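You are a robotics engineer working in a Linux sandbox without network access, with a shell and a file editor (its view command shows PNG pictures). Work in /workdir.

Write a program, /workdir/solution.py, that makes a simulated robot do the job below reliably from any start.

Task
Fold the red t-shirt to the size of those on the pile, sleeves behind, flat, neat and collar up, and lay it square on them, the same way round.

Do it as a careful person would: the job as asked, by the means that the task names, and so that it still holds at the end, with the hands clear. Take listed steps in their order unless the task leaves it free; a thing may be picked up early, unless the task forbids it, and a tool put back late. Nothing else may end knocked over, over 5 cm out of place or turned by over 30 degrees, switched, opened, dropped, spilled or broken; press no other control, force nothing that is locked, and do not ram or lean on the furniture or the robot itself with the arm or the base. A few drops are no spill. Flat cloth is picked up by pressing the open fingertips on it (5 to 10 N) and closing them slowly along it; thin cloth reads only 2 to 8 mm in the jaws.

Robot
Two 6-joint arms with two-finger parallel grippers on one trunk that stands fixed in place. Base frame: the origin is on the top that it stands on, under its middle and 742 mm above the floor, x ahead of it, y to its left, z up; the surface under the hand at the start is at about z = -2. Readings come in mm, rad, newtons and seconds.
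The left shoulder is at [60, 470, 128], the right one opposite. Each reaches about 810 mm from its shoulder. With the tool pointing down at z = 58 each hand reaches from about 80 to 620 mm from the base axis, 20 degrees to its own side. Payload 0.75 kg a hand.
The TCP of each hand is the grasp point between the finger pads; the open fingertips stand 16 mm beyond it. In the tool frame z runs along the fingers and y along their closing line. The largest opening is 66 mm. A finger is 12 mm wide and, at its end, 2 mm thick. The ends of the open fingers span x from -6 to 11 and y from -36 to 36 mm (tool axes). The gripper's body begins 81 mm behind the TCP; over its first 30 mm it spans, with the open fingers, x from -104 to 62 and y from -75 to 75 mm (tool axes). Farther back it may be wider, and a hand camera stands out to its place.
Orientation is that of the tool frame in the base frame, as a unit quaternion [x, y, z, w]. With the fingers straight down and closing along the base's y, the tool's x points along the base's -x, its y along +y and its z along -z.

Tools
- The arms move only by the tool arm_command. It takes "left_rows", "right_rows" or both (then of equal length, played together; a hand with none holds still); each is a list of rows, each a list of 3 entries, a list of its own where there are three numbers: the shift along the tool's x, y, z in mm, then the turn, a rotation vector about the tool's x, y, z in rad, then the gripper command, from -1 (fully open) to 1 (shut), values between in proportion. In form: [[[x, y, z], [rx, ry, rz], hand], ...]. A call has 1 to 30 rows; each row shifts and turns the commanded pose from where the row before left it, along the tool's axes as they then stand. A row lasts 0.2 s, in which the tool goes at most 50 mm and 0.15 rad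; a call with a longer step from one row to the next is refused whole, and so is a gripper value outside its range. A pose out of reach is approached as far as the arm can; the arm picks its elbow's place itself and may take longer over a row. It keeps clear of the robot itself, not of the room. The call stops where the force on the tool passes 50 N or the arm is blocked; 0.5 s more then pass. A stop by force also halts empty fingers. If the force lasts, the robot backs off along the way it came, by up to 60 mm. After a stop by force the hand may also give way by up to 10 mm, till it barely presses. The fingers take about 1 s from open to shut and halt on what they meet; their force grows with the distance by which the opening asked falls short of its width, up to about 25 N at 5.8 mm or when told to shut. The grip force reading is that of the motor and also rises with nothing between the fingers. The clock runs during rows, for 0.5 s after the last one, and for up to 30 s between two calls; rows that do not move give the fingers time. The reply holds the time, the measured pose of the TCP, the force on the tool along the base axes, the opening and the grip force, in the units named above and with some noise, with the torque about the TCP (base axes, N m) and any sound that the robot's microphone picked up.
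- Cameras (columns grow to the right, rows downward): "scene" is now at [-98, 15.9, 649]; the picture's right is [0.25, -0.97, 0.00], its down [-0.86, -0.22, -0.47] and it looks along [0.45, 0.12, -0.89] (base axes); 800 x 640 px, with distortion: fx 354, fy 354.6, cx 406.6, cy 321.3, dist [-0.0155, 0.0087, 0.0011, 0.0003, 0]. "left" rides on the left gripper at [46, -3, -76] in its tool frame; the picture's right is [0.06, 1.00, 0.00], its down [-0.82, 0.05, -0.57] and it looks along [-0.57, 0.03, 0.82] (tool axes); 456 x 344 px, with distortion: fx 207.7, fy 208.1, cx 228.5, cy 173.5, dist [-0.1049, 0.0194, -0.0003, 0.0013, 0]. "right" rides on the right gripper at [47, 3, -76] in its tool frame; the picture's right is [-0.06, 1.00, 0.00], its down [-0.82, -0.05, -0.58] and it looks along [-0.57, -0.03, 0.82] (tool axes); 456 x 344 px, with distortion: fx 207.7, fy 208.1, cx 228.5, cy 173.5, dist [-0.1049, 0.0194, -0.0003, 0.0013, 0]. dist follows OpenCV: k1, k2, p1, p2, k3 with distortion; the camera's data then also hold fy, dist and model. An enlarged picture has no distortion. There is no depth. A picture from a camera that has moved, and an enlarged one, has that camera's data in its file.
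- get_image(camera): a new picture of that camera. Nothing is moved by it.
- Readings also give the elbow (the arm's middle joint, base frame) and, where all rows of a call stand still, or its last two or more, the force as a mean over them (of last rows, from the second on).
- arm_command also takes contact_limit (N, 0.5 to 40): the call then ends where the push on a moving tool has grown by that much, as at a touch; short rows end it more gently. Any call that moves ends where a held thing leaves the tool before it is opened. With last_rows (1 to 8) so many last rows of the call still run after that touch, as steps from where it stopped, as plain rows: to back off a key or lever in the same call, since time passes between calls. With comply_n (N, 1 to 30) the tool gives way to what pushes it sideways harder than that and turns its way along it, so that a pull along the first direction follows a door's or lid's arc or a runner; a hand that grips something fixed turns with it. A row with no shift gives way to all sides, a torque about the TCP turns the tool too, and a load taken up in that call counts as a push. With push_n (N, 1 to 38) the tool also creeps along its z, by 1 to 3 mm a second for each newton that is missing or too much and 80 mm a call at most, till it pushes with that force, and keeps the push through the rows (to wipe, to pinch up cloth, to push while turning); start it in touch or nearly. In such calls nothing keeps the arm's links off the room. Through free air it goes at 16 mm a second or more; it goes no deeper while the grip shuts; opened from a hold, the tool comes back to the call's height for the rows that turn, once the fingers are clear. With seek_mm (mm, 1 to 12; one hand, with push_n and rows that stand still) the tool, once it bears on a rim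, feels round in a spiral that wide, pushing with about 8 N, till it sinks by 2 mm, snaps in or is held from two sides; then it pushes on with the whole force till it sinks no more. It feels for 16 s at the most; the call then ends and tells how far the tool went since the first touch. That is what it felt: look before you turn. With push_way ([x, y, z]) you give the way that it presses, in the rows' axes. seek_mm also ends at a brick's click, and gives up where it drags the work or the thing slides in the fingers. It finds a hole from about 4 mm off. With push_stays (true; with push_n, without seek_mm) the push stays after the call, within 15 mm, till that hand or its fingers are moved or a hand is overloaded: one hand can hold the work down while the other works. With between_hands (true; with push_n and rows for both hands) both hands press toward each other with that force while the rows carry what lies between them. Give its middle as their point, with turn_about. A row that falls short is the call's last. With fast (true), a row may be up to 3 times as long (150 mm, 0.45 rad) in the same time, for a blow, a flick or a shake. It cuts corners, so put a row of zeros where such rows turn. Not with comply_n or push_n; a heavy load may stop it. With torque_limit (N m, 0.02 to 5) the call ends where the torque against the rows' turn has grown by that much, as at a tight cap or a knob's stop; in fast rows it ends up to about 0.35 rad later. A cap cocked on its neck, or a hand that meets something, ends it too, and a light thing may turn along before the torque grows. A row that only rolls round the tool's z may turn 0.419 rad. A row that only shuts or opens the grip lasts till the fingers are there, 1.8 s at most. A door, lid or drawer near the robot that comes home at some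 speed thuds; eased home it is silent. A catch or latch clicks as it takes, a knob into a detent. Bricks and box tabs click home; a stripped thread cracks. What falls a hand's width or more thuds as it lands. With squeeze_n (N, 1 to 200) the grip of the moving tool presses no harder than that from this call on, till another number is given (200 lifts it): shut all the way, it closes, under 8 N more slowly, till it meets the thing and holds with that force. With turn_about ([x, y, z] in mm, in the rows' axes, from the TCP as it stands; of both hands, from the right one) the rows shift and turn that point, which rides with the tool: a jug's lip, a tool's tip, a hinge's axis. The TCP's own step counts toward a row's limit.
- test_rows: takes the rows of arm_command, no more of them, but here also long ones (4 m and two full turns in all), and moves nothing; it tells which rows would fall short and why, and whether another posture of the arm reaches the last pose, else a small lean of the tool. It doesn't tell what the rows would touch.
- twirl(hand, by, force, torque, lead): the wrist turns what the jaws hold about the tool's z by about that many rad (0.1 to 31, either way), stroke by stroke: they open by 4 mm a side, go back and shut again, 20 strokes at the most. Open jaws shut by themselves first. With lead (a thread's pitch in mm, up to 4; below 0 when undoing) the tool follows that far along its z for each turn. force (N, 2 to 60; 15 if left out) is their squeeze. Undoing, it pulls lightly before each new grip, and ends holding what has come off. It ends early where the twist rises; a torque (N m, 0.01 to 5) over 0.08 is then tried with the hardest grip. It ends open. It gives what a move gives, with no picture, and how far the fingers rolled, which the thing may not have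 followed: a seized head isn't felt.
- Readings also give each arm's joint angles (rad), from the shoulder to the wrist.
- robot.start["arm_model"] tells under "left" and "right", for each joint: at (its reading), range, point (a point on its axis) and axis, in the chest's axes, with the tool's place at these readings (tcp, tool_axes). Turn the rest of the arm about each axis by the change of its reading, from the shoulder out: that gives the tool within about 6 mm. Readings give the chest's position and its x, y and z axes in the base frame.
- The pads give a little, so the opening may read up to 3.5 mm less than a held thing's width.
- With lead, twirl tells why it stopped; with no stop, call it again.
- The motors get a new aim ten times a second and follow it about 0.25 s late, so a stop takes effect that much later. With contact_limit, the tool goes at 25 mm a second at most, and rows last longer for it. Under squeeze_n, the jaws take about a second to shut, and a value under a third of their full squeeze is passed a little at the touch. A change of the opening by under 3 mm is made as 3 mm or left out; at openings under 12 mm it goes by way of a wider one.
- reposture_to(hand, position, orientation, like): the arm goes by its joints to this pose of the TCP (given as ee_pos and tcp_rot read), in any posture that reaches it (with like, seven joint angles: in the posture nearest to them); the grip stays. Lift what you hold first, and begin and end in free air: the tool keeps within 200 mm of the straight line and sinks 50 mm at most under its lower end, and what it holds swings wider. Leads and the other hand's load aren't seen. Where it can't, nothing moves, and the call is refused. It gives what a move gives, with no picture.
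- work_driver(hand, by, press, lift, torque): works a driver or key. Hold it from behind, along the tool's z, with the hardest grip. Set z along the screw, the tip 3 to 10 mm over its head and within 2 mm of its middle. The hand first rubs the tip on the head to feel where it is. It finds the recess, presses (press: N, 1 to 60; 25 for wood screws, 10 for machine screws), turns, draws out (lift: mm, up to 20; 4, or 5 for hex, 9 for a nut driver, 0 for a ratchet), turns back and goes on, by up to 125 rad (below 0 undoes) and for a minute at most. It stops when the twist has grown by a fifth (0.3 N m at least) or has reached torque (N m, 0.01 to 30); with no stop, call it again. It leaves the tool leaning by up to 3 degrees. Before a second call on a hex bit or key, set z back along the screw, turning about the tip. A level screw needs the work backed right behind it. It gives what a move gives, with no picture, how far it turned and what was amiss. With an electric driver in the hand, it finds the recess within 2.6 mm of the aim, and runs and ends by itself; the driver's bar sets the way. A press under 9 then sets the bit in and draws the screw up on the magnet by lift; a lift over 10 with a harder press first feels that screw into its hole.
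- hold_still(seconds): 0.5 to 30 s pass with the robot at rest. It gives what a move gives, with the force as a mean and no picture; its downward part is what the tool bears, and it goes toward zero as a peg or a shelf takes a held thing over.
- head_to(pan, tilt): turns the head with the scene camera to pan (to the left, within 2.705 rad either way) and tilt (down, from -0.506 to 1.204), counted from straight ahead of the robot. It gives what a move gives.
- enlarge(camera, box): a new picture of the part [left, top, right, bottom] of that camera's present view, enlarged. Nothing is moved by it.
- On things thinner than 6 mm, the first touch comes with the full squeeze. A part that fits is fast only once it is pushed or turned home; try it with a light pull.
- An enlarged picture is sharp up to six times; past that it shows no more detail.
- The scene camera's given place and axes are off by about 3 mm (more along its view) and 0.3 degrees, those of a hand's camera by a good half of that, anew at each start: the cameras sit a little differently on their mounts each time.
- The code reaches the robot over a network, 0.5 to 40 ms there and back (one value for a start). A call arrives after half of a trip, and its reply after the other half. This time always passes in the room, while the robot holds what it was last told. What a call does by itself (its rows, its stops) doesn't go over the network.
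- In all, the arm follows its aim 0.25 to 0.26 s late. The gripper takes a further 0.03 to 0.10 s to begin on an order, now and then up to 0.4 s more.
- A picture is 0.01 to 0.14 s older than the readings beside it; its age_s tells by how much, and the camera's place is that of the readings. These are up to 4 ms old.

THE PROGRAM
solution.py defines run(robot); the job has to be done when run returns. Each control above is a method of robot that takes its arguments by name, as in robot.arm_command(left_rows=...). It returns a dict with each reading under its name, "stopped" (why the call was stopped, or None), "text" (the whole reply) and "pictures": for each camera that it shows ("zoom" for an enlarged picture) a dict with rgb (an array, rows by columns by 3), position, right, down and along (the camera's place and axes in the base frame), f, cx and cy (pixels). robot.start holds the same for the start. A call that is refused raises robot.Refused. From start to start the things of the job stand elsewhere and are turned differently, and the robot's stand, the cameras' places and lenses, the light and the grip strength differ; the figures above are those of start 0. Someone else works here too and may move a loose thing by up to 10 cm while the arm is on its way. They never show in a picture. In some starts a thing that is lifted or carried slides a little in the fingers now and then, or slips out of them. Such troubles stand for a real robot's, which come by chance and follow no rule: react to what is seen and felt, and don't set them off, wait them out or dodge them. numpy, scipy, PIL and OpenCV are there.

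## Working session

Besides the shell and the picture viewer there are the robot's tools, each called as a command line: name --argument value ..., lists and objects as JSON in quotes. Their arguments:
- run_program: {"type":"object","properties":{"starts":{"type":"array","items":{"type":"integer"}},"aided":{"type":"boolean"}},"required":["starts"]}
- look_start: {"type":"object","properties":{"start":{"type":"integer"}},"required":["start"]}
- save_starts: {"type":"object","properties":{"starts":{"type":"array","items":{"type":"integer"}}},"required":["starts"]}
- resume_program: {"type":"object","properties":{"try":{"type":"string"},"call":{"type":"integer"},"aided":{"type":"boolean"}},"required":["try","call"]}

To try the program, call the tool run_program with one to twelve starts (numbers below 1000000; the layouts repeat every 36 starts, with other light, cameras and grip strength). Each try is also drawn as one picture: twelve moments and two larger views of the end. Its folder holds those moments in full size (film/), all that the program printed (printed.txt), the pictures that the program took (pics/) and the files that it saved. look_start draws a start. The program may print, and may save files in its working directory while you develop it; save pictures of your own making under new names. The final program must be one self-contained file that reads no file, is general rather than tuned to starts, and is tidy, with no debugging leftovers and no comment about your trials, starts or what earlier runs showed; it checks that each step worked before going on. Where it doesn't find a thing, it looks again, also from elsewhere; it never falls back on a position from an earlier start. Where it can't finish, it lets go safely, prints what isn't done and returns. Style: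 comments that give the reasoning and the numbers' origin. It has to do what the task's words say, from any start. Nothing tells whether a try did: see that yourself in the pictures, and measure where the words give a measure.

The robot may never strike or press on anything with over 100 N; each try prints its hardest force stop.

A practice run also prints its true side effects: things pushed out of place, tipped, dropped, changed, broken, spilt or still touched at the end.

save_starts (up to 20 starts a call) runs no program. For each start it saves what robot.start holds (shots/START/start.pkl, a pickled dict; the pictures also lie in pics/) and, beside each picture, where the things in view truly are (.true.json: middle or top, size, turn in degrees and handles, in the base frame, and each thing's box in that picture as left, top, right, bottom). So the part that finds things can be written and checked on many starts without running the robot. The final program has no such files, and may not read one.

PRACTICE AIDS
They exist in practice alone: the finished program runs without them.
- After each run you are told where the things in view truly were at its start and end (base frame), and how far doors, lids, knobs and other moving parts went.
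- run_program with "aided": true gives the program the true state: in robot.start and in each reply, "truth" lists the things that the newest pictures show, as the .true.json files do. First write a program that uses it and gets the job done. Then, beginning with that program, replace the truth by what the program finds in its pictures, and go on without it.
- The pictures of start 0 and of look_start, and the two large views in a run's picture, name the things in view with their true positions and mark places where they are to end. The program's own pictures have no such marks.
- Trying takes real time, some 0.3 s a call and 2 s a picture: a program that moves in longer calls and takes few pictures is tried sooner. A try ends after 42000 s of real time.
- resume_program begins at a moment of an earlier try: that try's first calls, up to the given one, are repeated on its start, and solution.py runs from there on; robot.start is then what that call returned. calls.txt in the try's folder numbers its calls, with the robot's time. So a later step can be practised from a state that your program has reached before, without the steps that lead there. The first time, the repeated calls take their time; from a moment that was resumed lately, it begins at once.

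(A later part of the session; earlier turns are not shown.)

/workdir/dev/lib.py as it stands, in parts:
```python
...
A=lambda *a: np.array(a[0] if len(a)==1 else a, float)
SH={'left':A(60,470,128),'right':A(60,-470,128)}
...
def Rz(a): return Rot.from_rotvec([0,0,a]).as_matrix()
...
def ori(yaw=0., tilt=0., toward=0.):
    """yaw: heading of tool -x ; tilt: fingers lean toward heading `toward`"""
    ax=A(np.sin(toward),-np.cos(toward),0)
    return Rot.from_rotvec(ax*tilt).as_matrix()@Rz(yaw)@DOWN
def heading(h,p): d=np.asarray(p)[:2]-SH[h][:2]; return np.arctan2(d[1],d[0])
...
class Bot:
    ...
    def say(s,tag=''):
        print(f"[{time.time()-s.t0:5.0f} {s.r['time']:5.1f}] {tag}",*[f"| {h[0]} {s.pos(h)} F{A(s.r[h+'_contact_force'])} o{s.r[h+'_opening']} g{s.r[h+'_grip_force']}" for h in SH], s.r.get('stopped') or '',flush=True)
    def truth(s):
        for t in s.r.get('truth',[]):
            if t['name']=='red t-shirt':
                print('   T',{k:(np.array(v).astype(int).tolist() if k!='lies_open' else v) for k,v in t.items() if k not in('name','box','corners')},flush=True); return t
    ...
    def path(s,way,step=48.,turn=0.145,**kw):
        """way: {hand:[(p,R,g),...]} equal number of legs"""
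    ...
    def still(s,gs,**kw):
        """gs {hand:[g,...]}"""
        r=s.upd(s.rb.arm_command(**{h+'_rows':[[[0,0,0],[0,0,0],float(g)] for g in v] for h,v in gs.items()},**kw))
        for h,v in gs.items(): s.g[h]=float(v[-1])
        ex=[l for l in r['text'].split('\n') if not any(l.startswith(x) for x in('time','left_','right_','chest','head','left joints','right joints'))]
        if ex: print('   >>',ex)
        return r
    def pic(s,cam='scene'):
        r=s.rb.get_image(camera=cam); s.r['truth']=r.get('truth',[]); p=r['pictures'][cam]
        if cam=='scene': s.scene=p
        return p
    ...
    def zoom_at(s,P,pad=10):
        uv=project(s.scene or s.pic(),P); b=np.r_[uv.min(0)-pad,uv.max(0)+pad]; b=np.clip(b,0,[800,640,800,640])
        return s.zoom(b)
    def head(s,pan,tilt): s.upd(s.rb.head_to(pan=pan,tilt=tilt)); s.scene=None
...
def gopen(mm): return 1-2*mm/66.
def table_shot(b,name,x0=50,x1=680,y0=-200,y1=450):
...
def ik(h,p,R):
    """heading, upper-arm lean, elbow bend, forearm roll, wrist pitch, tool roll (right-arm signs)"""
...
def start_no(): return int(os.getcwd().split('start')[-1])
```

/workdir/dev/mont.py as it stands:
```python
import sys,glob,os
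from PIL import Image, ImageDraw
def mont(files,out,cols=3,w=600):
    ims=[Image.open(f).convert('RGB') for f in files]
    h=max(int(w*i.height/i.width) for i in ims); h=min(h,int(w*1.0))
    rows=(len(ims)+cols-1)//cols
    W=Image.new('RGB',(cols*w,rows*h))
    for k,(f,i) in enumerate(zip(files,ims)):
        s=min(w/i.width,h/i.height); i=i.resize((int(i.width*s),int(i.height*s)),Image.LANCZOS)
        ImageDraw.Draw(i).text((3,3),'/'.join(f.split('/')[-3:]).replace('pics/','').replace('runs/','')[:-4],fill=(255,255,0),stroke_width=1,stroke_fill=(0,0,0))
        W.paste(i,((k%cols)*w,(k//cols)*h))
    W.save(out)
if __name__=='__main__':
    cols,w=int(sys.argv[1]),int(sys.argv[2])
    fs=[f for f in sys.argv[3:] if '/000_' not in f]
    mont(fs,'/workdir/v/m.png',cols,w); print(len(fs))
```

View /workdir/v/m.png

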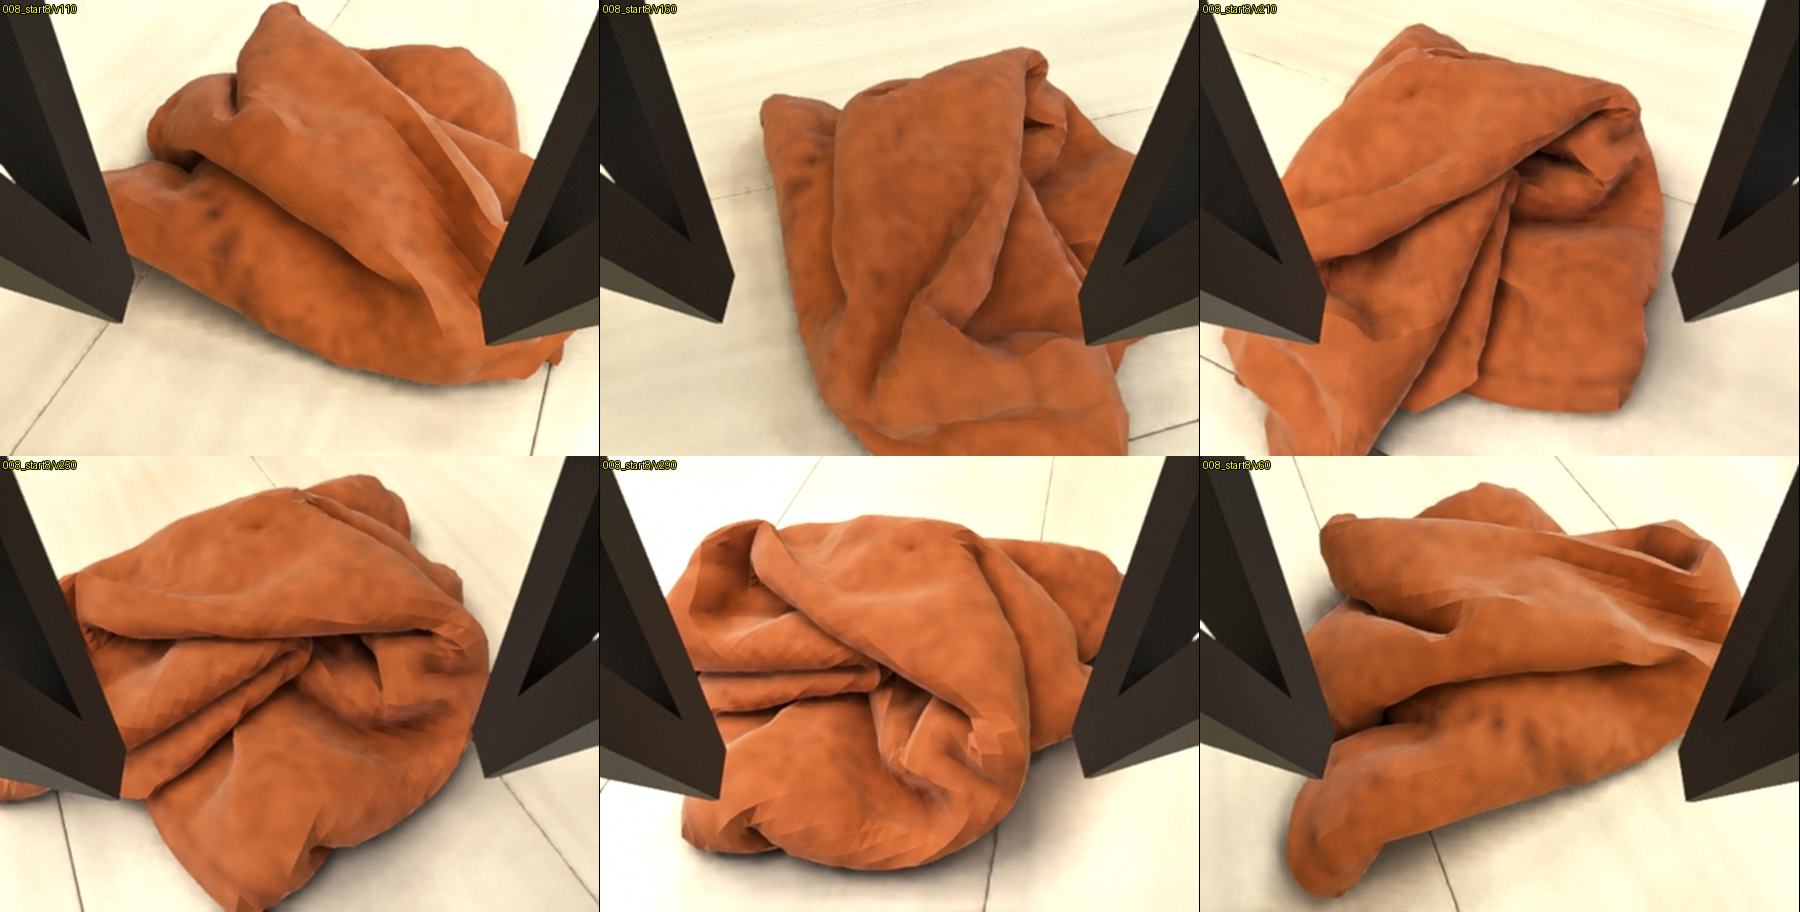

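```bash
cd /workdir; cat >> dev/lib.py <<'E'
def ok(h,p,R):
    q=ik(h,p,R)
    if q is None: return False
    roll=(q[5]+np.pi)%(2*np.pi)-np.pi
    return q[2]>0.62 and q[2]<3.0 and q[4]<2.1 and -1.7<q[1]<1.2
def auto(h,p,yaw=None,mint=0.):
    hd=heading(h,p)
    for t in np.arange(mint,2.0,0.02):
        R=ori(hd if yaw is None else yaw,t,hd)
        if ok(h,p,R): return R
    print('UNREACHABLE',h,p); return ori(hd if yaw is None else yaw,1.0,hd)
def tcp_for(h,tip,yaw,mint=0.):
    tip=A(tip); R=auto(h,tip+[0,0,16],yaw,mint); R=auto(h,tip-16*R[:,2],yaw,mint); return tip-16*R[:,2],R
def legs(b,way,yaws,mint=0.,seg=90.,**kw):
    """way {h:[tip,...]}; tilt follows"""
    hs=list(way); out={h:[] for h in hs}; cur={h:b.cmd[h][0]+16*b.cmd[h][1][:,2] for h in hs}
    for i in range(len(way[hs[0]])):
        n=max(1,max(int(np.ceil(np.linalg.norm(A(way[h][i])-cur[h])/seg)) for h in hs))
        for h in hs:
            for k in range(n): out[h].append(tcp_for(h,cur[h]+(A(way[h][i])-cur[h])*(k+1)/n,yaws[h],mint))
            cur[h]=A(way[h][i])
    return b.path(out,**kw)
def press_depth(h,p): return 2+1.1*(np.linalg.norm((A(p)-SH[h])[:2])/200)**2
def pinch(b,pts,yaws,zt,opening=40,hover=45,mint=0.,high=140):
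    hs=list(pts); w={}
    for h in hs:
        p,R=tcp_for(h,[*pts[h][:2],zt+hover],yaws[h],mint); ph,Rh=tcp_for(h,[*pts[h][:2],zt+high],yaws[h],mint)
        w[h]=[(ph,Rh,gopen(opening)),(p,R)]
    b.path(w); 
    left=list(hs)
    for it in range(6):
        r=b.path({h:[(b.cmd[h][0]*[1,1,0]+[0,0,zt],)] for h in left},step=5,contact_limit=5)
        if not r['stopped']: break
        left=[h for h in left if h+' hand' not in r['stopped']]
        if not left: break
    b.say('touch')
    b.path({h:[(b.cmd[h][0]-[0,0,press_depth(h,b.cmd[h][0])],),(None,None,1)] for h in hs}); b.say('shut')
def park(b,hs=('left','right')):
    b.path({h:[(b.cmd[h][0]+[0,0,90],auto(h,b.cmd[h][0]+[0,0,90],yaw_of(b.cmd[h][1]))),((230,470 if h=='left' else -470,260),ori(0))] for h in hs})
def yaw_of(R):
    z=R[:,2]; ax=np.cross(z,[0,0,-1]); s=np.linalg.norm(ax)
    Q=Rot.from_rotvec(ax/s*np.arctan2(s,-z[2])).as_matrix()@R if s>1e-6 else R
    return np.arctan2(-Q[1,0],-Q[0,0])
E
cat > solution.py <<'E'
import sys; sys.path.insert(0,'/workdir/dev')
from lib import *
def run(robot):
    b=Bot(robot); b.head(0.25,0.95); b.pic(); t=b.truth(); c=A(t['centre']); oc=A(t['own_corners']); zt=oc[0,2]-1
    d=oc[3]-oc[2]; a=np.arctan2(d[1],d[0])-np.radians(53.7); P=lambda x,y: c+Rz(a)@A(x,y,0)
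    s=start_no()
    pts={'left':P(42,104),'right':{0:P(-53,-66),11:P(-53,-66),7:P(-108,-42),29:P(-108,-42),19:P(5,-100),6:P(-53,-66)}[s]}
    W={0:400,11:400,6:400,7:250,29:250,19:330}[s]
    yaws={'left':a+np.radians(-30),'right':a+np.radians(80)}
    pinch(b,pts,yaws,zt,mint=0.25)
    b.pic('left'); b.pic('right')
    yc=130
    xa,xb=(500,170) if s in(0,7,19,6) else (170,500)
    yaws={'left':-1.2,'right':1.2}
    legs(b,{'left':[pts['left']+[0,0,120],(330,yc+W/2,400)],'right':[pts['right']+[0,0,120],(330,yc-W/2,400)]},yaws,mint=0.25); b.say('up')
    b.zoom_at([(330,yc+300,450),(330,yc-300,450),(330,yc,0)]); b.truth()
    legs(b,{'left':[(xa,yc+W/2,380),(xb,yc+W/2,20)],'right':[(xa,yc-W/2,380),(xb,yc-W/2,20)]},yaws,mint=0.25); b.say('laid')
    b.still({'left':[0],'right':[0]}); park(b); b.say('end')
    table_shot(b,'t1')
E
```

```text
(no output)
```

run_program --starts '[0,6,7,11,19,29]' --aided true

```text
start 0: the program ran to its end; ended at 26 s after 14 calls; force stops 0; side effects: none; picture: runs/009_start0/film.png
truly, at the start (base frame, mm): red t-shirt middle [378.0, 158.0, 24.0], its own corners (two of the hem, then the upper outer ends) [[377.0, 177.0, -1.0], [336.0, 125.0, -1.0], [310.0, 92.0, 3.0], [423.0, 246.0, -1.0]], the middle of its top edge [270.0, 118.0, -1.0], 24% lying open; folded green t-shirt middle [299.0, -169.0, 28.0]; folded blue t-shirt middle [304.0, -161.0, 8.0]; blue washing tub middle [559.0, 587.0, 33.0], turned -7.0 degrees
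truly, at the end (base frame, mm): red t-shirt middle [351.0, 318.0, 18.0], its own corners (two of the hem, then the upper outer ends) [[430.0, 397.0, 29.0], [352.0, 231.0, -1.0], [349.0, 323.0, 5.0], [171.0, 302.0, 24.0]], the middle of its top edge [366.0, 420.0, 5.0], 30% lying open; folded green t-shirt middle [299.0, -169.0, 28.0]; folded blue t-shirt middle [304.0, -161.0, 8.0]; blue washing tub middle [559.0, 587.0, 33.0], turned -7.0 degrees
   T {'centre': [378, 158, 24], 'top_z': 71, 'own_corners': [[377, 177, -1], [336, 125, -1], [310, 92, 3], [423, 246, -1]], 'lies_open': 0.24, 'neck': [270, 118, -1]}
[   78   8.2] touch | l [420.1 262.1  21.6] F[-0.8 -0.1  2.2] o40.0 g0.1 | r [324.4  91.5  21.6] F[-1.7 -3.6 -0.4] o40.0 g0.0 stopped in row 3 (right hand): the force on the tool changed by as much as was asked; the commanded pose now lies on the row's line, as far along as the tool got
[  239  13.9] shut | l [422.4 259.8  20.5] F[-1.1  1.   4.3] o4.6 g24.6 | r [323.5  96.7  20.3] F[-0.8 -0.1  7.8] o8.4 g12.9 
   >> ['stopped in row 15 (right hand): the held thing left the tool; the commanded pose is now the measured one']
[  313  18.0] up | l [323.9 331.7 409.5] F[-0.7  0.4 -1.9] o4.3 g24.9 | r [325.1 -74.5 407.7] F[2.2 3.5 3.7] o0.0 g19.4 stopped in row 15 (right hand): the held thing left the tool; the commanded pose is now the measured one
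   T {'centre': [322, 296, 175], 'top_z': 411, 'own_corners': [[432, 295, 137], [325, 217, 0], [268, 301, 10], [342, 316, 388]], 'lies_open': 0.14, 'neck': [336, 359, 168]}
[  360  22.1] laid | l [171.4 332.6  38.1] F[ 0.9 -0.1  1.9] o4.3 g25.5 | r [172.1 -71.6  42.3] F[0.5 1.2 1.9] o0.0 g19.5 
[  392  25.9] end | l [230.8 469.8 256.1] F[-1.9 -0.9 -2.8] o33.2 g0.1 | r [ 228.1 -468.6  254.7] F[-2.4 -0.7 -4.4] o32.9 g0.0 
   T {'centre': [351, 318, 18], 'top_z': 67, 'own_corners': [[430, 397, 29], [352, 231, -1], [349, 323, 5], [171, 302, 24]], 'lies_open': 0.3, 'neck': [366, 420, 5]}

start 6: the program ran to its end; ended at 22 s after 14 calls; force stops 0; side effects: none; picture: runs/009_start6/film.png
truly, at the start (base frame, mm): red t-shirt middle [276.0, 62.0, 22.0], its own corners (two of the hem, then the upper outer ends) [[279.0, 81.0, -2.0], [229.0, 37.0, -2.0], [198.0, 8.0, 2.0], [336.0, 141.0, -3.0]], the middle of its top edge [163.0, 40.0, -2.0], 24% lying open; folded green t-shirt middle [182.0, -222.0, 26.0]; folded blue t-shirt middle [184.0, -214.0, 6.0]; blue washing tub middle [595.0, 509.0, 32.0], turned -12.0 degrees
truly, at the end (base frame, mm): red t-shirt middle [255.0, 160.0, 9.0], its own corners (two of the hem, then the upper outer ends) [[376.0, 323.0, 7.0], [422.0, 38.0, 2.0], [153.0, -63.0, 6.0], [193.0, 319.0, 33.0]], the middle of its top edge [254.0, 154.0, 0.0], 59% lying open; folded green t-shirt middle [182.0, -222.0, 26.0]; folded blue t-shirt middle [184.0, -214.0, 6.0]; blue washing tub middle [595.0, 509.0, 32.0], turned -12.0 degrees
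   T {'centre': [276, 62, 22], 'top_z': 70, 'own_corners': [[279, 81, -2], [229, 37, -2], [198, 8, 2], [336, 141, -3]], 'lies_open': 0.24, 'neck': [163, 40, -2]}
[   84   8.4] touch | l [334.9 160.4  15.9] F[-0.4 -0.6  0.4] o40.1 g0.2 | r [214.3   8.1  15.4] F[0.3 0.8 1.7] o40.1 g0.3 stopped in row 4 (right hand): the force on the tool changed by as much as was asked; the commanded pose now lies on the row's line, as far along as the tool got
[  145  10.6] shut | l [335.3 153.8  16.3] F[-2.3  0.1  7.6] o3.8 g32.8 | r [215.8  10.9  15.9] F[-0.4 -1.6  4.7] o6.7 g19.6 
[  248  14.1] up | l [325.7 332.8 414.7] F[-3.3  1.2 -6.1] o3.4 g33.4 | r [325.1 -83.7 401.5] F[2.2 3.  0.9] o2.7 g6.1 
   T {'centre': [332, 157, 288], 'top_z': 424, 'own_corners': [[439, 270, 147], [285, 53, 81], [317, -72, 387], [349, 315, 395]], 'lies_open': 0.18, 'neck': [323, 155, 281]}
[  293  18.1] laid | l [171.8 331.   38.6] F[-0.6 -0.6  2.6] o3.4 g32.7 | r [172.  -67.8  42.4] F[0.5 1.4 2. ] o2.7 g6.0 
[  326  22.0] end | l [228.  470.6 254.6] F[-1.5  0.6 -3.1] o32.5 g0.0 | r [ 227.3 -475.3  240. ] F[-2.4  0.  -3.6] o32.7 g0.1 
   T {'centre': [255, 160, 9], 'top_z': 51, 'own_corners': [[376, 323, 7], [422, 38, 2], [153, -63, 6], [193, 319, 33]], 'lies_open': 0.59, 'neck': [254, 154, 0]}

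start 7: the program ran to its end; ended at 22 s after 14 calls; force stops 0; side effects: none; picture: runs/009_start7/film.png
truly, at the start (base frame, mm): red t-shirt middle [239.0, 70.0, 16.0], its own corners (two of the hem, then the upper outer ends) [[241.0, 89.0, -8.0], [193.0, 43.0, -8.0], [163.0, 13.0, -4.0], [295.0, 152.0, -9.0]], the middle of its top edge [127.0, 43.0, -8.0], 24% lying open; folded green t-shirt middle [302.0, -283.0, 20.0]; folded blue t-shirt middle [302.0, -274.0, 0.0]; blue washing tub middle [461.0, 469.0, 26.0], turned -6.0 degrees
truly, at the end (base frame, mm): red t-shirt middle [298.0, 127.0, 1.0], its own corners (two of the hem, then the upper outer ends) [[435.0, 269.0, -2.0], [511.0, 68.0, -8.0], [371.0, -30.0, 4.0], [198.0, 277.0, -8.0]], the middle of its top edge [149.0, 33.0, -5.0], 67% lying open; folded green t-shirt middle [302.0, -283.0, 20.0]; folded blue t-shirt middle [302.0, -274.0, 0.0]; blue washing tub middle [461.0, 469.0, 26.0], turned -6.0 degrees
   T {'centre': [239, 70, 16], 'top_z': 64, 'own_corners': [[241, 89, -8], [193, 43, -8], [163, 13, -4], [295, 152, -9]], 'lies_open': 0.24, 'neck': [127, 43, -8]}
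[   83   8.1] touch | l [293.9 168.5   9.2] F[-1.2  2.1  4.6] o40.2 g0.6 | r [127.9  42.4  10.6] F[ 0.2 -1.8  2.3] o39.9 g0.1 stopped in row 3 (left hand): the force on the tool changed by as much as was asked; the commanded pose now lies on the row's line, as far along as the tool got
[  138  10.2] shut | l [292.6 163.2   9.6] F[-2.7  0.8 10.5] o4.5 g21.6 | r [131.4  44.6   9.3] F[ 0.8 -2.5  5.2] o2.7 g22.1 
[  207  13.6] up | l [319.8 252.2 413.9] F[-4.6 -1.4 -5.9] o4.2 g21.9 | r [313.7   5.8 397.8] F[ 0.7  7.4 -2.3] o2.7 g22.0 
   T {'centre': [337, 128, 255], 'top_z': 426, 'own_corners': [[333, 288, 134], [403, 97, 33], [380, 14, 164], [342, 242, 404]], 'lies_open': 0.18, 'neck': [319, 9, 381]}
[  270  17.7] laid | l [172.9 253.3  38.4] F[ 0.4 -1.5  2.4] o3.9 g22.0 | r [169.6  13.8  43.2] F[0.5 3.1 1.7] o2.7 g22.1 
[  289  22.0] end | l [227.  469.  252.3] F[-2.3 -0.9 -3.1] o33.0 g0.1 | r [ 228.5 -467.4  248.4] F[ 0.6  0.  -2.9] o32.7 g0.1 
   T {'centre': [298, 127, 1], 'top_z': 29, 'own_corners': [[435, 269, -2], [511, 68, -8], [371, -30, 4], [198, 277, -8]], 'lies_open': 0.67, 'neck': [149, 33, -5]}

start 11: the program ran to its end; ended at 22 s after 14 calls; force stops 0; side effects: none; picture: runs/009_start11/film.png
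truly, at the start (base frame, mm): red t-shirt middle [290.0, 65.0, 18.0], its own corners (two of the hem, then the upper outer ends) [[294.0, 84.0, -7.0], [242.0, 42.0, -6.0], [209.0, 16.0, -2.0], [354.0, 141.0, -7.0]], the middle of its top edge [176.0, 49.0, -6.0], 24% lying open; folded green t-shirt middle [203.0, -258.0, 22.0]; folded blue t-shirt middle [211.0, -254.0, 2.0]; blue washing tub middle [517.0, 478.0, 27.0], turned -10.0 degrees
truly, at the end (base frame, mm): red t-shirt middle [399.0, 166.0, 3.0], its own corners (two of the hem, then the upper outer ends) [[297.0, 327.0, -6.0], [197.0, 53.0, -1.0], [475.0, -74.0, 9.0], [517.0, 321.0, -7.0]], the middle of its top edge [371.0, 159.0, -1.0], 60% lying open; folded green t-shirt middle [203.0, -258.0, 22.0]; folded blue t-shirt middle [211.0, -254.0, 2.0]; blue washing tub middle [517.0, 478.0, 27.0], turned -10.0 degrees
   T {'centre': [290, 65, 18], 'top_z': 65, 'own_corners': [[294, 84, -7], [242, 42, -6], [209, 16, -2], [354, 141, -7]], 'lies_open': 0.24, 'neck': [176, 49, -6]}
[   66   8.2] touch | l [355.6 155.3  13.2] F[-0.2 -0.2  3.4] o40.0 g0.1 | r [226.6  16.1  11.8] F[-0.8 -1.8  2.1] o40.0 g0.0 stopped in row 4 (right hand): the force on the tool changed by as much as was asked; the commanded pose now lies on the row's line, as far along as the tool got
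[  134  10.5] shut | l [355.9 149.6  13.8] F[-2.5  1.3  6.8] o4.3 g27.1 | r [228.1  19.4  11.7] F[ 0.2 -1.3  4.6] o7.2 g19.6 
[  215  13.9] up | l [323.8 333.7 409.9] F[-2.3  0.3 -4.5] o4.1 g26.7 | r [326.1 -79.6 404.5] F[-0.8  0.6 -3.6] o2.0 g5.2 
   T {'centre': [335, 168, 274], 'top_z': 416, 'own_corners': [[415, 292, 130], [337, 61, 58], [319, -66, 385], [345, 324, 387]], 'lies_open': 0.19, 'neck': [308, 164, 257]}
[  266  17.6] laid | l [494.2 323.9  37. ] F[-3.9  1.6  1. ] o4.1 g27.0 | r [499.8 -68.9  35.8] F[-5.7 -5.6  0.3] o2.0 g4.5 
[  285  21.9] end | l [232.7 468.2 253.3] F[3.1 0.3 2.2] o33.1 g0.0 | r [ 233.  -465.5  246.9] F[2.6 0.4 2.4] o33.1 g0.1 
   T {'centre': [399, 166, 3], 'top_z': 32, 'own_corners': [[297, 327, -6], [197, 53, -1], [475, -74, 9], [517, 321, -7]], 'lies_open': 0.6, 'neck': [371, 159, -1]}

start 19: the program ran to its end; ended at 22 s after 14 calls; force stops 0; side effects: none; picture: runs/009_start19/film.png
truly, at the start (base frame, mm): red t-shirt middle [195.0, 25.0, 21.0], its own corners (two of the hem, then the upper outer ends) [[197.0, 44.0, -3.0], [148.0, -1.0, -3.0], [117.0, -30.0, 1.0], [254.0, 105.0, -3.0]], the middle of its top edge [82.0, 2.0, -3.0], 24% lying open; folded green t-shirt middle [223.0, -266.0, 25.0]; folded blue t-shirt middle [231.0, -263.0, 6.0]; blue washing tub middle [461.0, 475.0, 31.0], turned -7.0 degrees
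truly, at the end (base frame, mm): red t-shirt middle [245.0, 131.0, 11.0], its own corners (two of the hem, then the upper outer ends) [[294.0, 50.0, 39.0], [179.0, -58.0, 14.0], [391.0, 27.0, -3.0], [182.0, 269.0, 17.0]], the middle of its top edge [318.0, 269.0, 1.0], 48% lying open; folded green t-shirt middle [223.0, -266.0, 25.0]; folded blue t-shirt middle [231.0, -263.0, 6.0]; blue washing tub middle [461.0, 475.0, 31.0], turned -7.0 degrees
   T {'centre': [195, 25, 21], 'top_z': 69, 'own_corners': [[197, 44, -3], [148, -1, -3], [117, -30, 1], [254, 105, -3]], 'lies_open': 0.24, 'neck': [82, 2, -3]}
[   48   8.2] touch | l [254.3 120.3  16.7] F[-0.8 -0.1  2.3] o39.8 g0.2 | r [184.1 -74.6  18.2] F[-0.6  1.9  2.6] o40.2 g0.1 stopped in row 4 (left hand): the force on the tool changed by as much as was asked; the commanded pose now lies on the row's line, as far along as the tool got
[  114  10.4] shut | l [254.8 118.1  15.4] F[-1.4  1.2  3.4] o4.3 g32.8 | r [183.4 -70.5  17.9] F[ 0.1 -0.7  7.8] o4.3 g32.8 
[  189  14.0] up | l [324.4 300.9 411.1] F[-2.8  0.6 -4.6] o3.9 g32.9 | r [323.8 -41.  406.1] F[4.9 9.  7.4] o4.3 g33.0 
   T {'centre': [318, 133, 294], 'top_z': 420, 'own_corners': [[343, 51, 265], [324, -53, 351], [283, 46, 68], [335, 278, 394]], 'lies_open': 0.17, 'neck': [316, 270, 185]}
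[  261  18.2] laid | l [171.1 291.6  32.8] F[1.  0.  3.4] o3.9 g33.1 | r [169.3 -31.7  42. ] F[-0.6  1.3  2.2] o4.3 g33.3 
[  285  22.4] end | l [228.5 471.7 249.4] F[-2.5 -0.1 -3. ] o32.8 g0.0 | r [ 223.  -469.7  249.3] F[-0.4  0.3 -2.6] o33.1 g0.0 
   T {'centre': [245, 131, 11], 'top_z': 55, 'own_corners': [[294, 50, 39], [179, -58, 14], [391, 27, -3], [182, 269, 17]], 'lies_open': 0.48, 'neck': [318, 269, 1]}

start 29: the program ran to its end; ended at 23 s after 14 calls; force stops 0; side effects: none; picture: runs/009_start29/film.png
truly, at the start (base frame, mm): red t-shirt middle [295.0, 83.0, 20.0], its own corners (two of the hem, then the upper outer ends) [[297.0, 102.0, -4.0], [249.0, 56.0, -4.0], [218.0, 27.0, 0.0], [353.0, 163.0, -5.0]], the middle of its top edge [183.0, 58.0, -4.0], 24% lying open; folded green t-shirt middle [167.0, -230.0, 24.0]; folded blue t-shirt middle [170.0, -222.0, 4.0]; blue washing tub middle [441.0, 589.0, 29.0], turned -4.0 degrees
truly, at the end (base frame, mm): red t-shirt middle [363.0, 132.0, 5.0], its own corners (two of the hem, then the upper outer ends) [[286.0, 300.0, 11.0], [215.0, 131.0, -4.0], [300.0, -58.0, 7.0], [503.0, 249.0, -5.0]], the middle of its top edge [479.0, 25.0, 3.0], 61% lying open; blue washing tub middle [441.0, 589.0, 29.0], turned -4.0 degrees; folded green t-shirt middle [167.0, -230.0, 24.0]; folded blue t-shirt middle [170.0, -222.0, 4.0]
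   T {'centre': [295, 83, 20], 'top_z': 68, 'own_corners': [[297, 102, -4], [249, 56, -4], [218, 27, 0], [353, 163, -5]], 'lies_open': 0.24, 'neck': [183, 58, -4]}
[   83   8.1] touch | l [352.6 180.2  13.5] F[-0.2  0.9  2.9] o40.0 g0.2 | r [182.9  56.7  12.3] F[1.1 2.2 2.9] o40.0 g0.1 stopped in row 4 (right hand): the force on the tool changed by as much as was asked; the commanded pose now lies on the row's line, as far along as the tool got
[  136  10.3] shut | l [352.8 175.3  14.1] F[-1.4 -0.1  8. ] o4.1 g32.9 | r [185.4  56.5  11.8] F[-0.1 -0.6  5. ] o2.7 g32.6 
[  211  13.6] up | l [321.4 256.8 413.4] F[-3.7 -1.5 -4.8] o3.8 g32.8 | r [320.6   2.8 402.7] F[ 5.2 11.5  7. ] o2.7 g32.7 
   T {'centre': [333, 136, 243], 'top_z': 421, 'own_corners': [[325, 294, 131], [374, 140, 2], [336, -51, 154], [332, 242, 388]], 'lies_open': 0.17, 'neck': [321, 11, 390]}
[  265  17.4] laid | l [493.4 247.4  37.9] F[-3.6 -0.6  0.2] o3.8 g33.2 | r [488.8   7.6  37. ] F[-7.3 -6.5 -0.2] o2.7 g33.1 
[  299  22.5] end | l [232.  469.9 254.5] F[ 2.5 -0.3  1.3] o32.8 g0.0 | r [ 231.6 -470.2  257.2] F[ 1.8 -0.3  3.1] o32.8 g0.0 
   T {'centre': [363, 132, 5], 'top_z': 42, 'own_corners': [[286, 300, 11], [215, 131, -4], [300, -58, 7], [503, 249, -5]], 'lies_open': 0.61, 'neck': [479, 25, 3]}
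```

```bash
cd /workdir; python3 dev/mont.py 4 450 $(for s in 0 6 7 11 19 29; do ls runs/009_start$s/pics/*zoom.png | head -1; echo runs/009_start$s/t1.png; done)
```

```text
12
```

View /workdir/v/m.png

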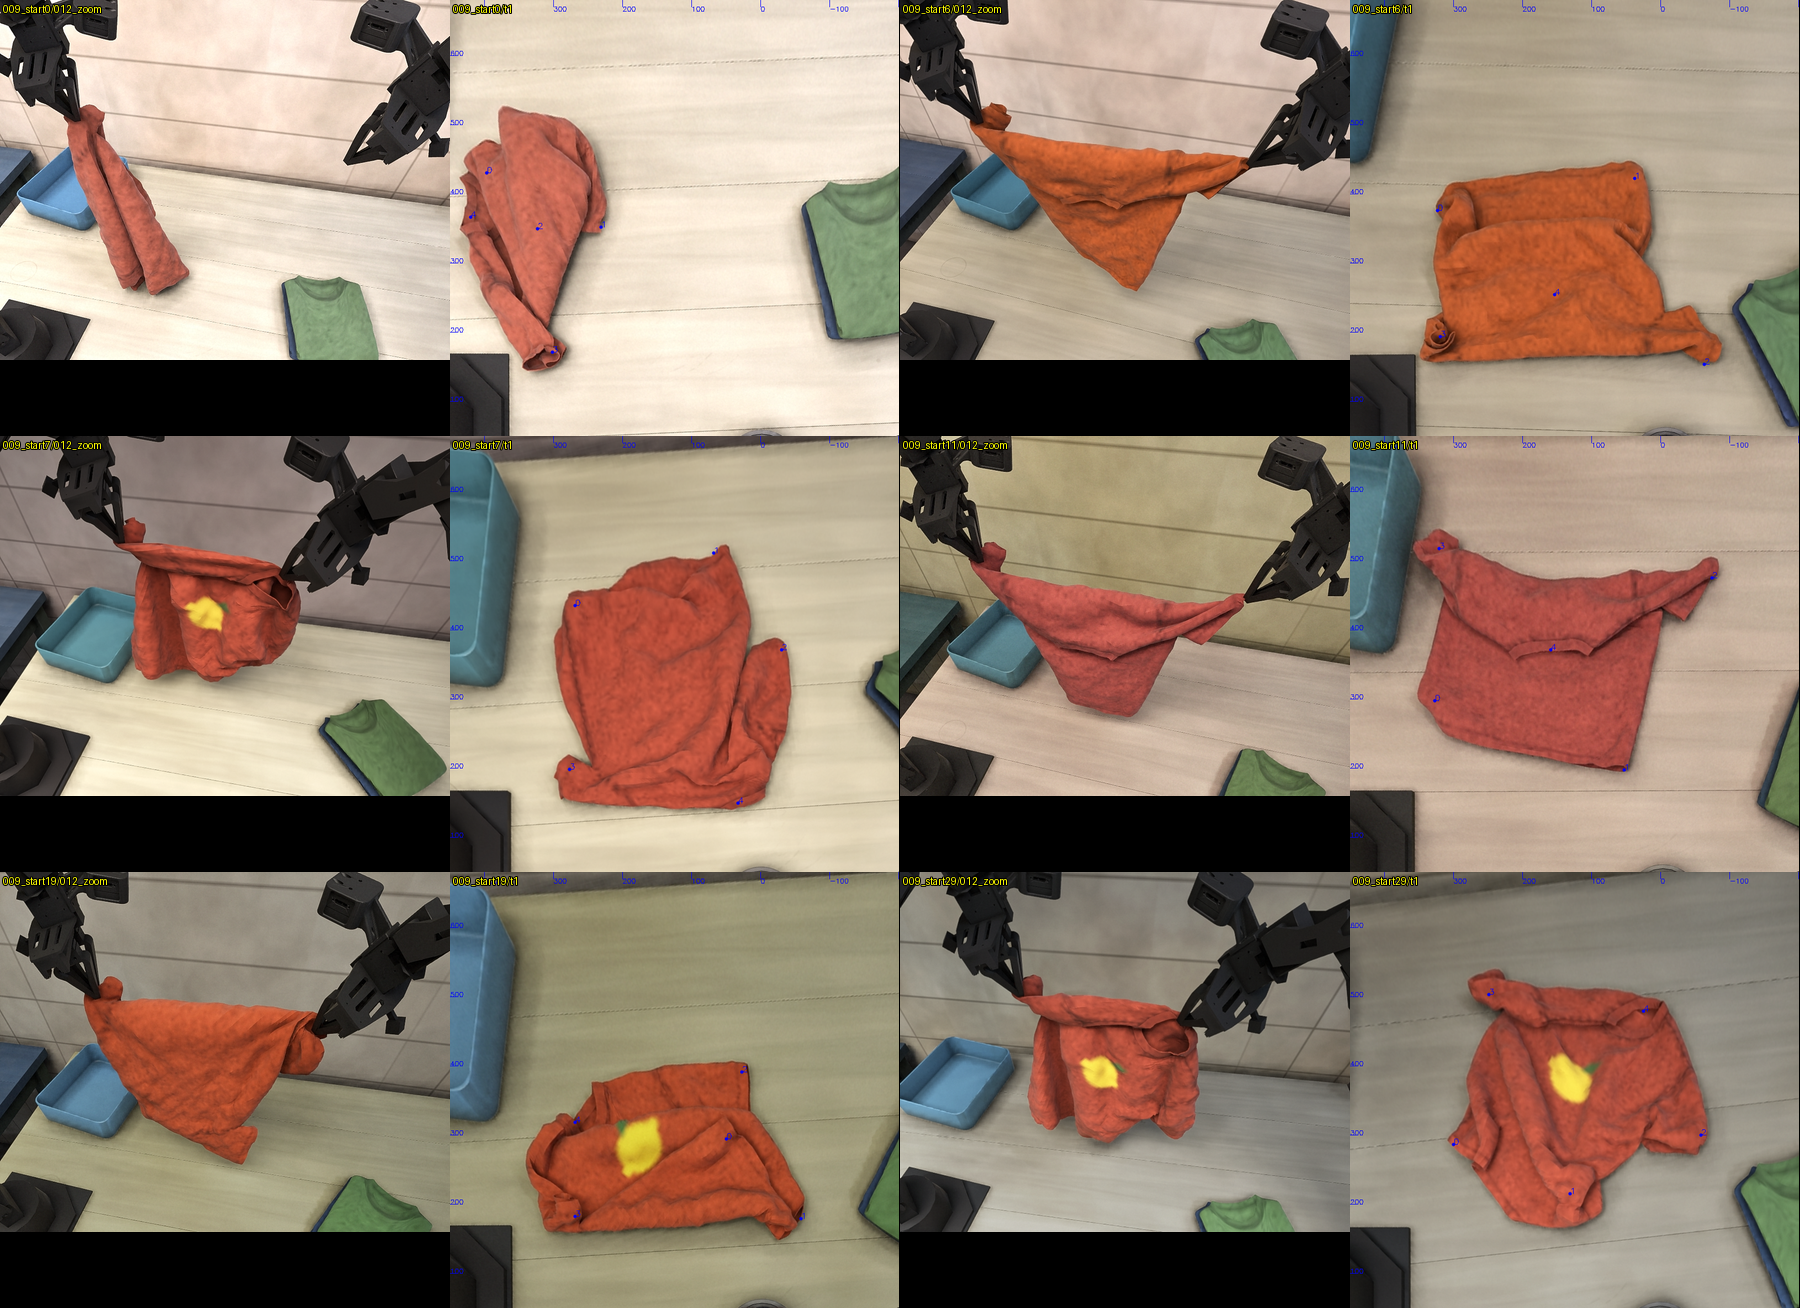

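```bash
cd /workdir
cat >> dev/lib.py <<'E'
import sys
def quiet(): sys.stdout=open('log.txt','w',buffering=1)
E
cat > solution.py <<'E'
import sys; sys.path.insert(0,'/workdir/dev')
from lib import *
def run(robot):
    quiet(); b=Bot(robot); zt=-8
    pts={'left':A(305,325,0),'right':A(213,62,0)}
    yaws={'left':-1.2-.3,'right':1.2}
    pinch(b,pts,yaws,zt,opening=32)
    yc=120; W=285; yaws={'left':-1.4,'right':1.4}
    legs(b,{'left':[(300,yc+W/2+20,120),(300,yc+W/2,470)],'right':[(240,yc-W/2+50,120),(300,yc-W/2,470)]},yaws); b.say('up')
    b.zoom_at([(330,yc+300,480),(330,yc-300,480),(330,yc,0)]); b.truth()
    xa,xb=130,520
    legs(b,{'left':[(xa,yc+W/2,420),(xb,yc+W/2,12)],'right':[(xa,yc-W/2,420),(xb,yc-W/2,12)]},yaws); b.say('laid')
    b.still({'left':[0],'right':[0]}); park(b); b.say('end')
    table_shot(b,'t1')
E
```

```text
(no output)
```

resume_program --try "009_start11" --call 14 --aided true

```text
start 11: the program ran to its end; ended at 47 s after 11 calls; force stops 0; side effects: none; picture: runs/010_start11/film.png
truly, at the start (base frame, mm): red t-shirt middle [290.0, 65.0, 18.0], its own corners (two of the hem, then the upper outer ends) [[294.0, 84.0, -7.0], [242.0, 42.0, -6.0], [209.0, 16.0, -2.0], [354.0, 141.0, -7.0]], the middle of its top edge [176.0, 49.0, -6.0], 24% lying open; folded green t-shirt middle [203.0, -258.0, 22.0]; folded blue t-shirt middle [211.0, -254.0, 2.0]; blue washing tub middle [517.0, 478.0, 27.0], turned -10.0 degrees
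truly, at the end (base frame, mm): red t-shirt middle [345.0, 147.0, -1.0], its own corners (two of the hem, then the upper outer ends) [[514.0, 266.0, -1.0], [507.0, -34.0, 11.0], [231.0, -66.0, -4.0], [325.0, 280.0, -7.0]], the middle of its top edge [146.0, 174.0, -6.0], 82% lying open; folded green t-shirt middle [203.0, -258.0, 22.0]; folded blue t-shirt middle [211.0, -254.0, 2.0]; blue washing tub middle [517.0, 478.0, 27.0], turned -10.0 degrees
```

```bash
cd /workdir; d=$(ls -d runs/* | tail -1); cut -c1-200 $d/log.txt; python3 dev/mont.py 2 750 $(ls $d/pics/*zoom.png | tail -2 | head -1) $d/t1.png
```

```text
[   31  28.9] touch | l [304.7 327.6  11.6] F[1.1 0.2 3.2] o32.5 g0.1 | r [214.2  55.2  10.2] F[-2.3 -7.2  0.4] o33.1 g0.0 stopped in row 2 (right hand): the force on the tool changed by as much as wa
[   88  34.6] shut | l [306.7 326.1  11.2] F[-0.6  0.5  8.8] o7.0 g9.5 | r [216.7  58.    6.9] F[2.2 4.7 4.8] o2.9 g26.9 
[  110  38.0] up | l [291.6 268.5 483.5] F[-3.3  2.2 -7.3] o6.1 g6.8 | r [292.3 -30.9 471.4] F[-0.3 -0.4 -4. ] o2.9 g27.5 
   T {'centre': [301, 142, 281], 'top_z': 483, 'own_corners': [[297, 261, 466], [292, -32, 457], [292, -62, 134], [330, 294, 176]], 'lies_open': 0.13, 'neck': [307, 176, 86]}
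[  146  42.4] laid | l [512.5 266.6  29.5] F[-5.1  2.3  0.3] o6.1 g6.8 | r [514.4 -28.4  33.3] F[-4.  -2.2  0.6] o2.9 g27.4 
[  174  46.8] end | l [230.1 471.9 260. ] F[ 2.1 -0.1  2.6] o33.1 g0.0 | r [ 230.4 -471.7  266.2] F[3.2 0.3 2.5] o32.8 g0.0 
   T {'centre': [345, 147, -1], 'top_z': 20, 'own_corners': [[514, 266, -1], [507, -34, 11], [231, -66, -4], [325, 280, -7]], 'lies_open': 0.82, 'neck': [146, 174, -6]}
2
```

View /workdir/v/m.png

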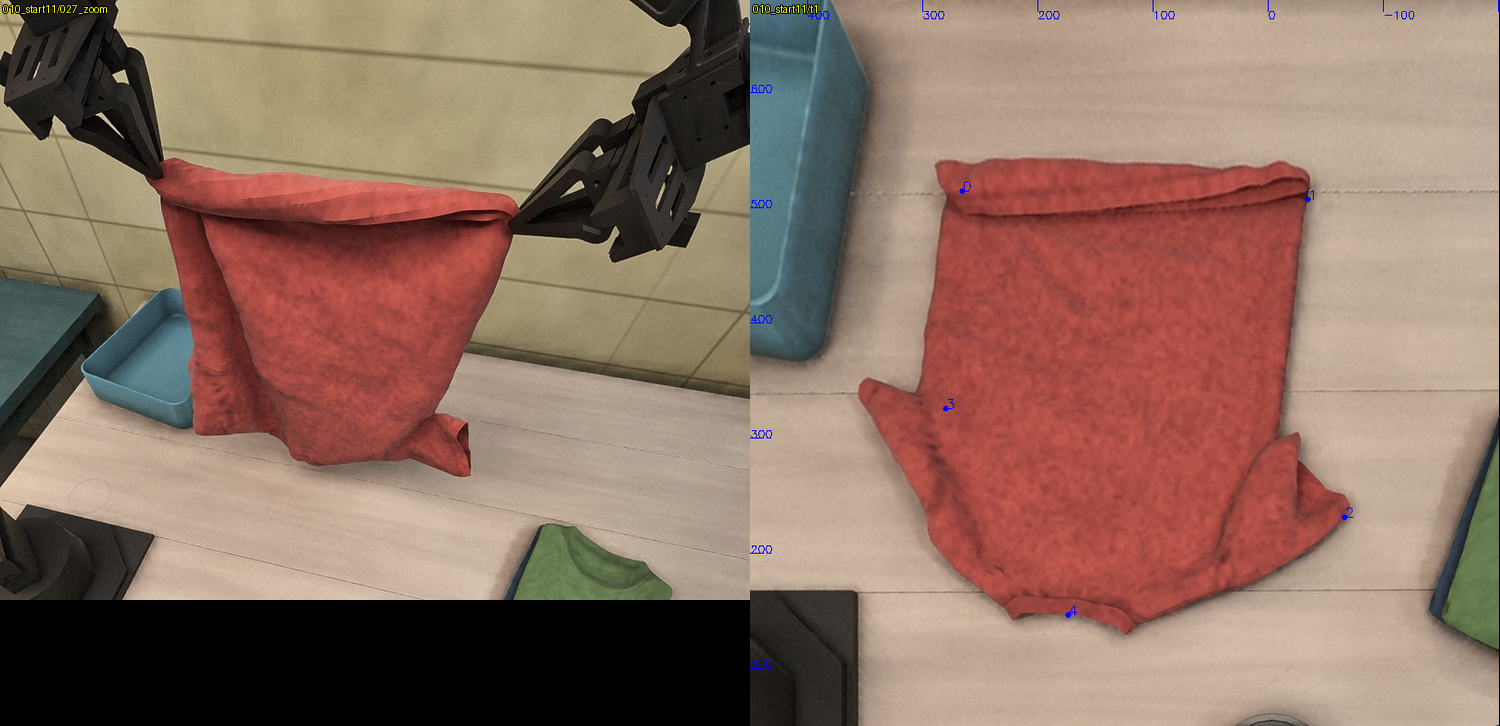

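```bash
cd /workdir; tail -2 runs/010_start11/calls.txt; cat >> dev/lib.py <<'E'
def fold_over(b,h,src,dst,yaw,zt,zend=18,opening=32,rise=0.36,yaw2=None,mint=0.):
    src=A(src[0],src[1],zt); dst=A(dst[0],dst[1],zt)
    pinch(b,{h:src},{h:yaw},zt,opening=opening,hover=30,high=90,mint=mint)
    L=np.linalg.norm(dst-src); w=[]
    for a in np.linspace(0,np.pi,8)[1:]:
        f=(1-np.cos(a))/2
        w.append(tcp_for(h,src+(dst-src)*f+[0,0,np.sin(a)*L*rise+zend*f+10*(1-f)],yaw if yaw2 is None else yaw+(yaw2-yaw)*f,mint))
    p,R=w[-1]
    w+=[(p,R,gopen(25)),(p-R[:,2]*70,R)]
    b.path({h:w},step=30); b.say('folded')
E
cat > solution.py <<'E'
import sys; sys.path.insert(0,'/workdir/dev')
from lib import *
def run(robot):
    quiet(); b=Bot(robot); zt=-8
    o=A(140,169); u=A(.992,-.124); v=A(.124,.992)
    mir=lambda p,F: A(p)-2*((A(p)-o)@v-F)*v
    p=(505,-24); fold_over(b,'right',p,mir(p,-90),1.45,zt); park(b,['right']); table_shot(b,'t1')
    p=(250,-52); fold_over(b,'right',p,mir(p,-90),1.45,zt); park(b,['right']); table_shot(b,'t2')
    p=(330,335); fold_over(b,'left',p,mir(p,90),-1.65,zt); park(b,['left']); table_shot(b,'t3')
    p=(505,270); fold_over(b,'left',p,mir(p,90),-1.65,zt); park(b,['left']); table_shot(b,'t4')
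E
```

```text
24 46.8 s arm_command
25 46.8 s enlarge
```

resume_program --try "010_start11" --call 25 --aided true

```text
start 11: the program ran to its end; ended at 114 s after 25 calls; force stops 0; side effects: none; picture: runs/011_start11/film.png
truly, at the start (base frame, mm): red t-shirt middle [290.0, 65.0, 18.0], its own corners (two of the hem, then the upper outer ends) [[294.0, 84.0, -7.0], [242.0, 42.0, -6.0], [209.0, 16.0, -2.0], [354.0, 141.0, -7.0]], the middle of its top edge [176.0, 49.0, -6.0], 24% lying open; folded green t-shirt middle [203.0, -258.0, 22.0]; folded blue t-shirt middle [211.0, -254.0, 2.0]; blue washing tub middle [517.0, 478.0, 27.0], turned -10.0 degrees
truly, at the end (base frame, mm): red t-shirt middle [352.0, 151.0, 3.0], its own corners (two of the hem, then the upper outer ends) [[470.0, 248.0, -1.0], [567.0, 41.0, 19.0], [292.0, 165.0, 4.0], [338.0, 180.0, 25.0]], the middle of its top edge [152.0, 173.0, -6.0], 46% lying open; folded green t-shirt middle [203.0, -258.0, 22.0]; folded blue t-shirt middle [211.0, -254.0, 2.0]; blue washing tub middle [517.0, 478.0, 27.0], turned -10.0 degrees
```

```bash
cd /workdir; d=$(ls -d runs/* | tail -1); grep -v " T " $d/log.txt | cut -c1-130; python3 dev/mont.py 4 480 $d/t?.png
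```

```text
[   13  52.3] touch | l [229.7 472.6 259.8] F[-0.5  0.9 -1.6] o33.1 g0.1 | r [497.1 -29.4   8.7] F[-7.1 -5.9  0. ] o32.8 g0.1 stop
[   52  58.0] shut | l [229.8 472.6 259.8] F[-1.2  0.2 -2.9] o33.1 g0.1 | r [496.3 -26.    6.6] F[ 3.9  4.1 10.2] o0.9 g0.7 
[   70  61.3] folded | l [229.8 472.6 259.8] F[-0.4 -0.5 -1.5] o33.1 g0.0 | r [482.   41.9  65.1] F[ 7.5  8.9 -0.2] o25.5 g0.0 
[   95  71.3] touch | l [229.8 472.6 259.8] F[-1.  -0.8 -1.4] o33.1 g0.0 | r [249.2 -53.7   8.4] F[0.5 0.6 4.5] o32.5 g0.0 stopped
[  149  77.0] shut | l [229.8 472.6 259.8] F[-0.7 -0.9 -1.7] o33.1 g0.1 | r [252.2 -51.5   7.8] F[-0.4 -1.   6.1] o4.1 g4.9 
[  179  81.5] folded | l [229.8 472.6 259.8] F[-0.9 -0.5 -1.4] o33.1 g0.1 | r [267.1 139.3  74.1] F[ 3.6 11.5 -1.7] o24.9 g0.1 
[  199  91.0] touch | l [331.5 335.6  10.7] F[ 1.  -1.9  4.3] o32.5 g0.2 | r [ 226.2 -474.1  256.3] F[ 0.7 -0.6  0.4] o24.9 g0.1 s
[  210  92.4] shut | l [331.  334.5  10.3] F[-1.2 -0.6 12.3] o3.5 g27.2 | r [ 226.2 -474.1  256.3] F[ 0.5 -0.6  0. ] o24.9 g0.1 
[  244  96.7] folded | l [304.4 145.3  82.2] F[ 0.6 -0.2 -3.6] o25.5 g0.0 | r [ 226.2 -474.1  256.3] F[0.1 0.3 0.3] o24.9 g0.0 
[  270 106.2] touch | l [504.7 270.4   8.4] F[0.7 1.5 1. ] o32.8 g0.8 | r [ 226.2 -474.1  256.3] F[0.6 0.7 0. ] o24.9 g0.2 stopped
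[  281 107.5] shut | l [506.4 271.    8.2] F[-1.6  1.   7.4] o0.0 g20.7 | r [ 226.2 -474.1  256.3] F[-0.4  1.  -0.4] o24.9 g0.0 
[  287 110.8] folded | l [488.1 163.8  83.8] F[ 1.2 -0.9 -3.2] o24.9 g0.1 | r [ 226.2 -474.1  256.3] F[-0.4  0.2  0.4] o24.9 g0.1 
4
```

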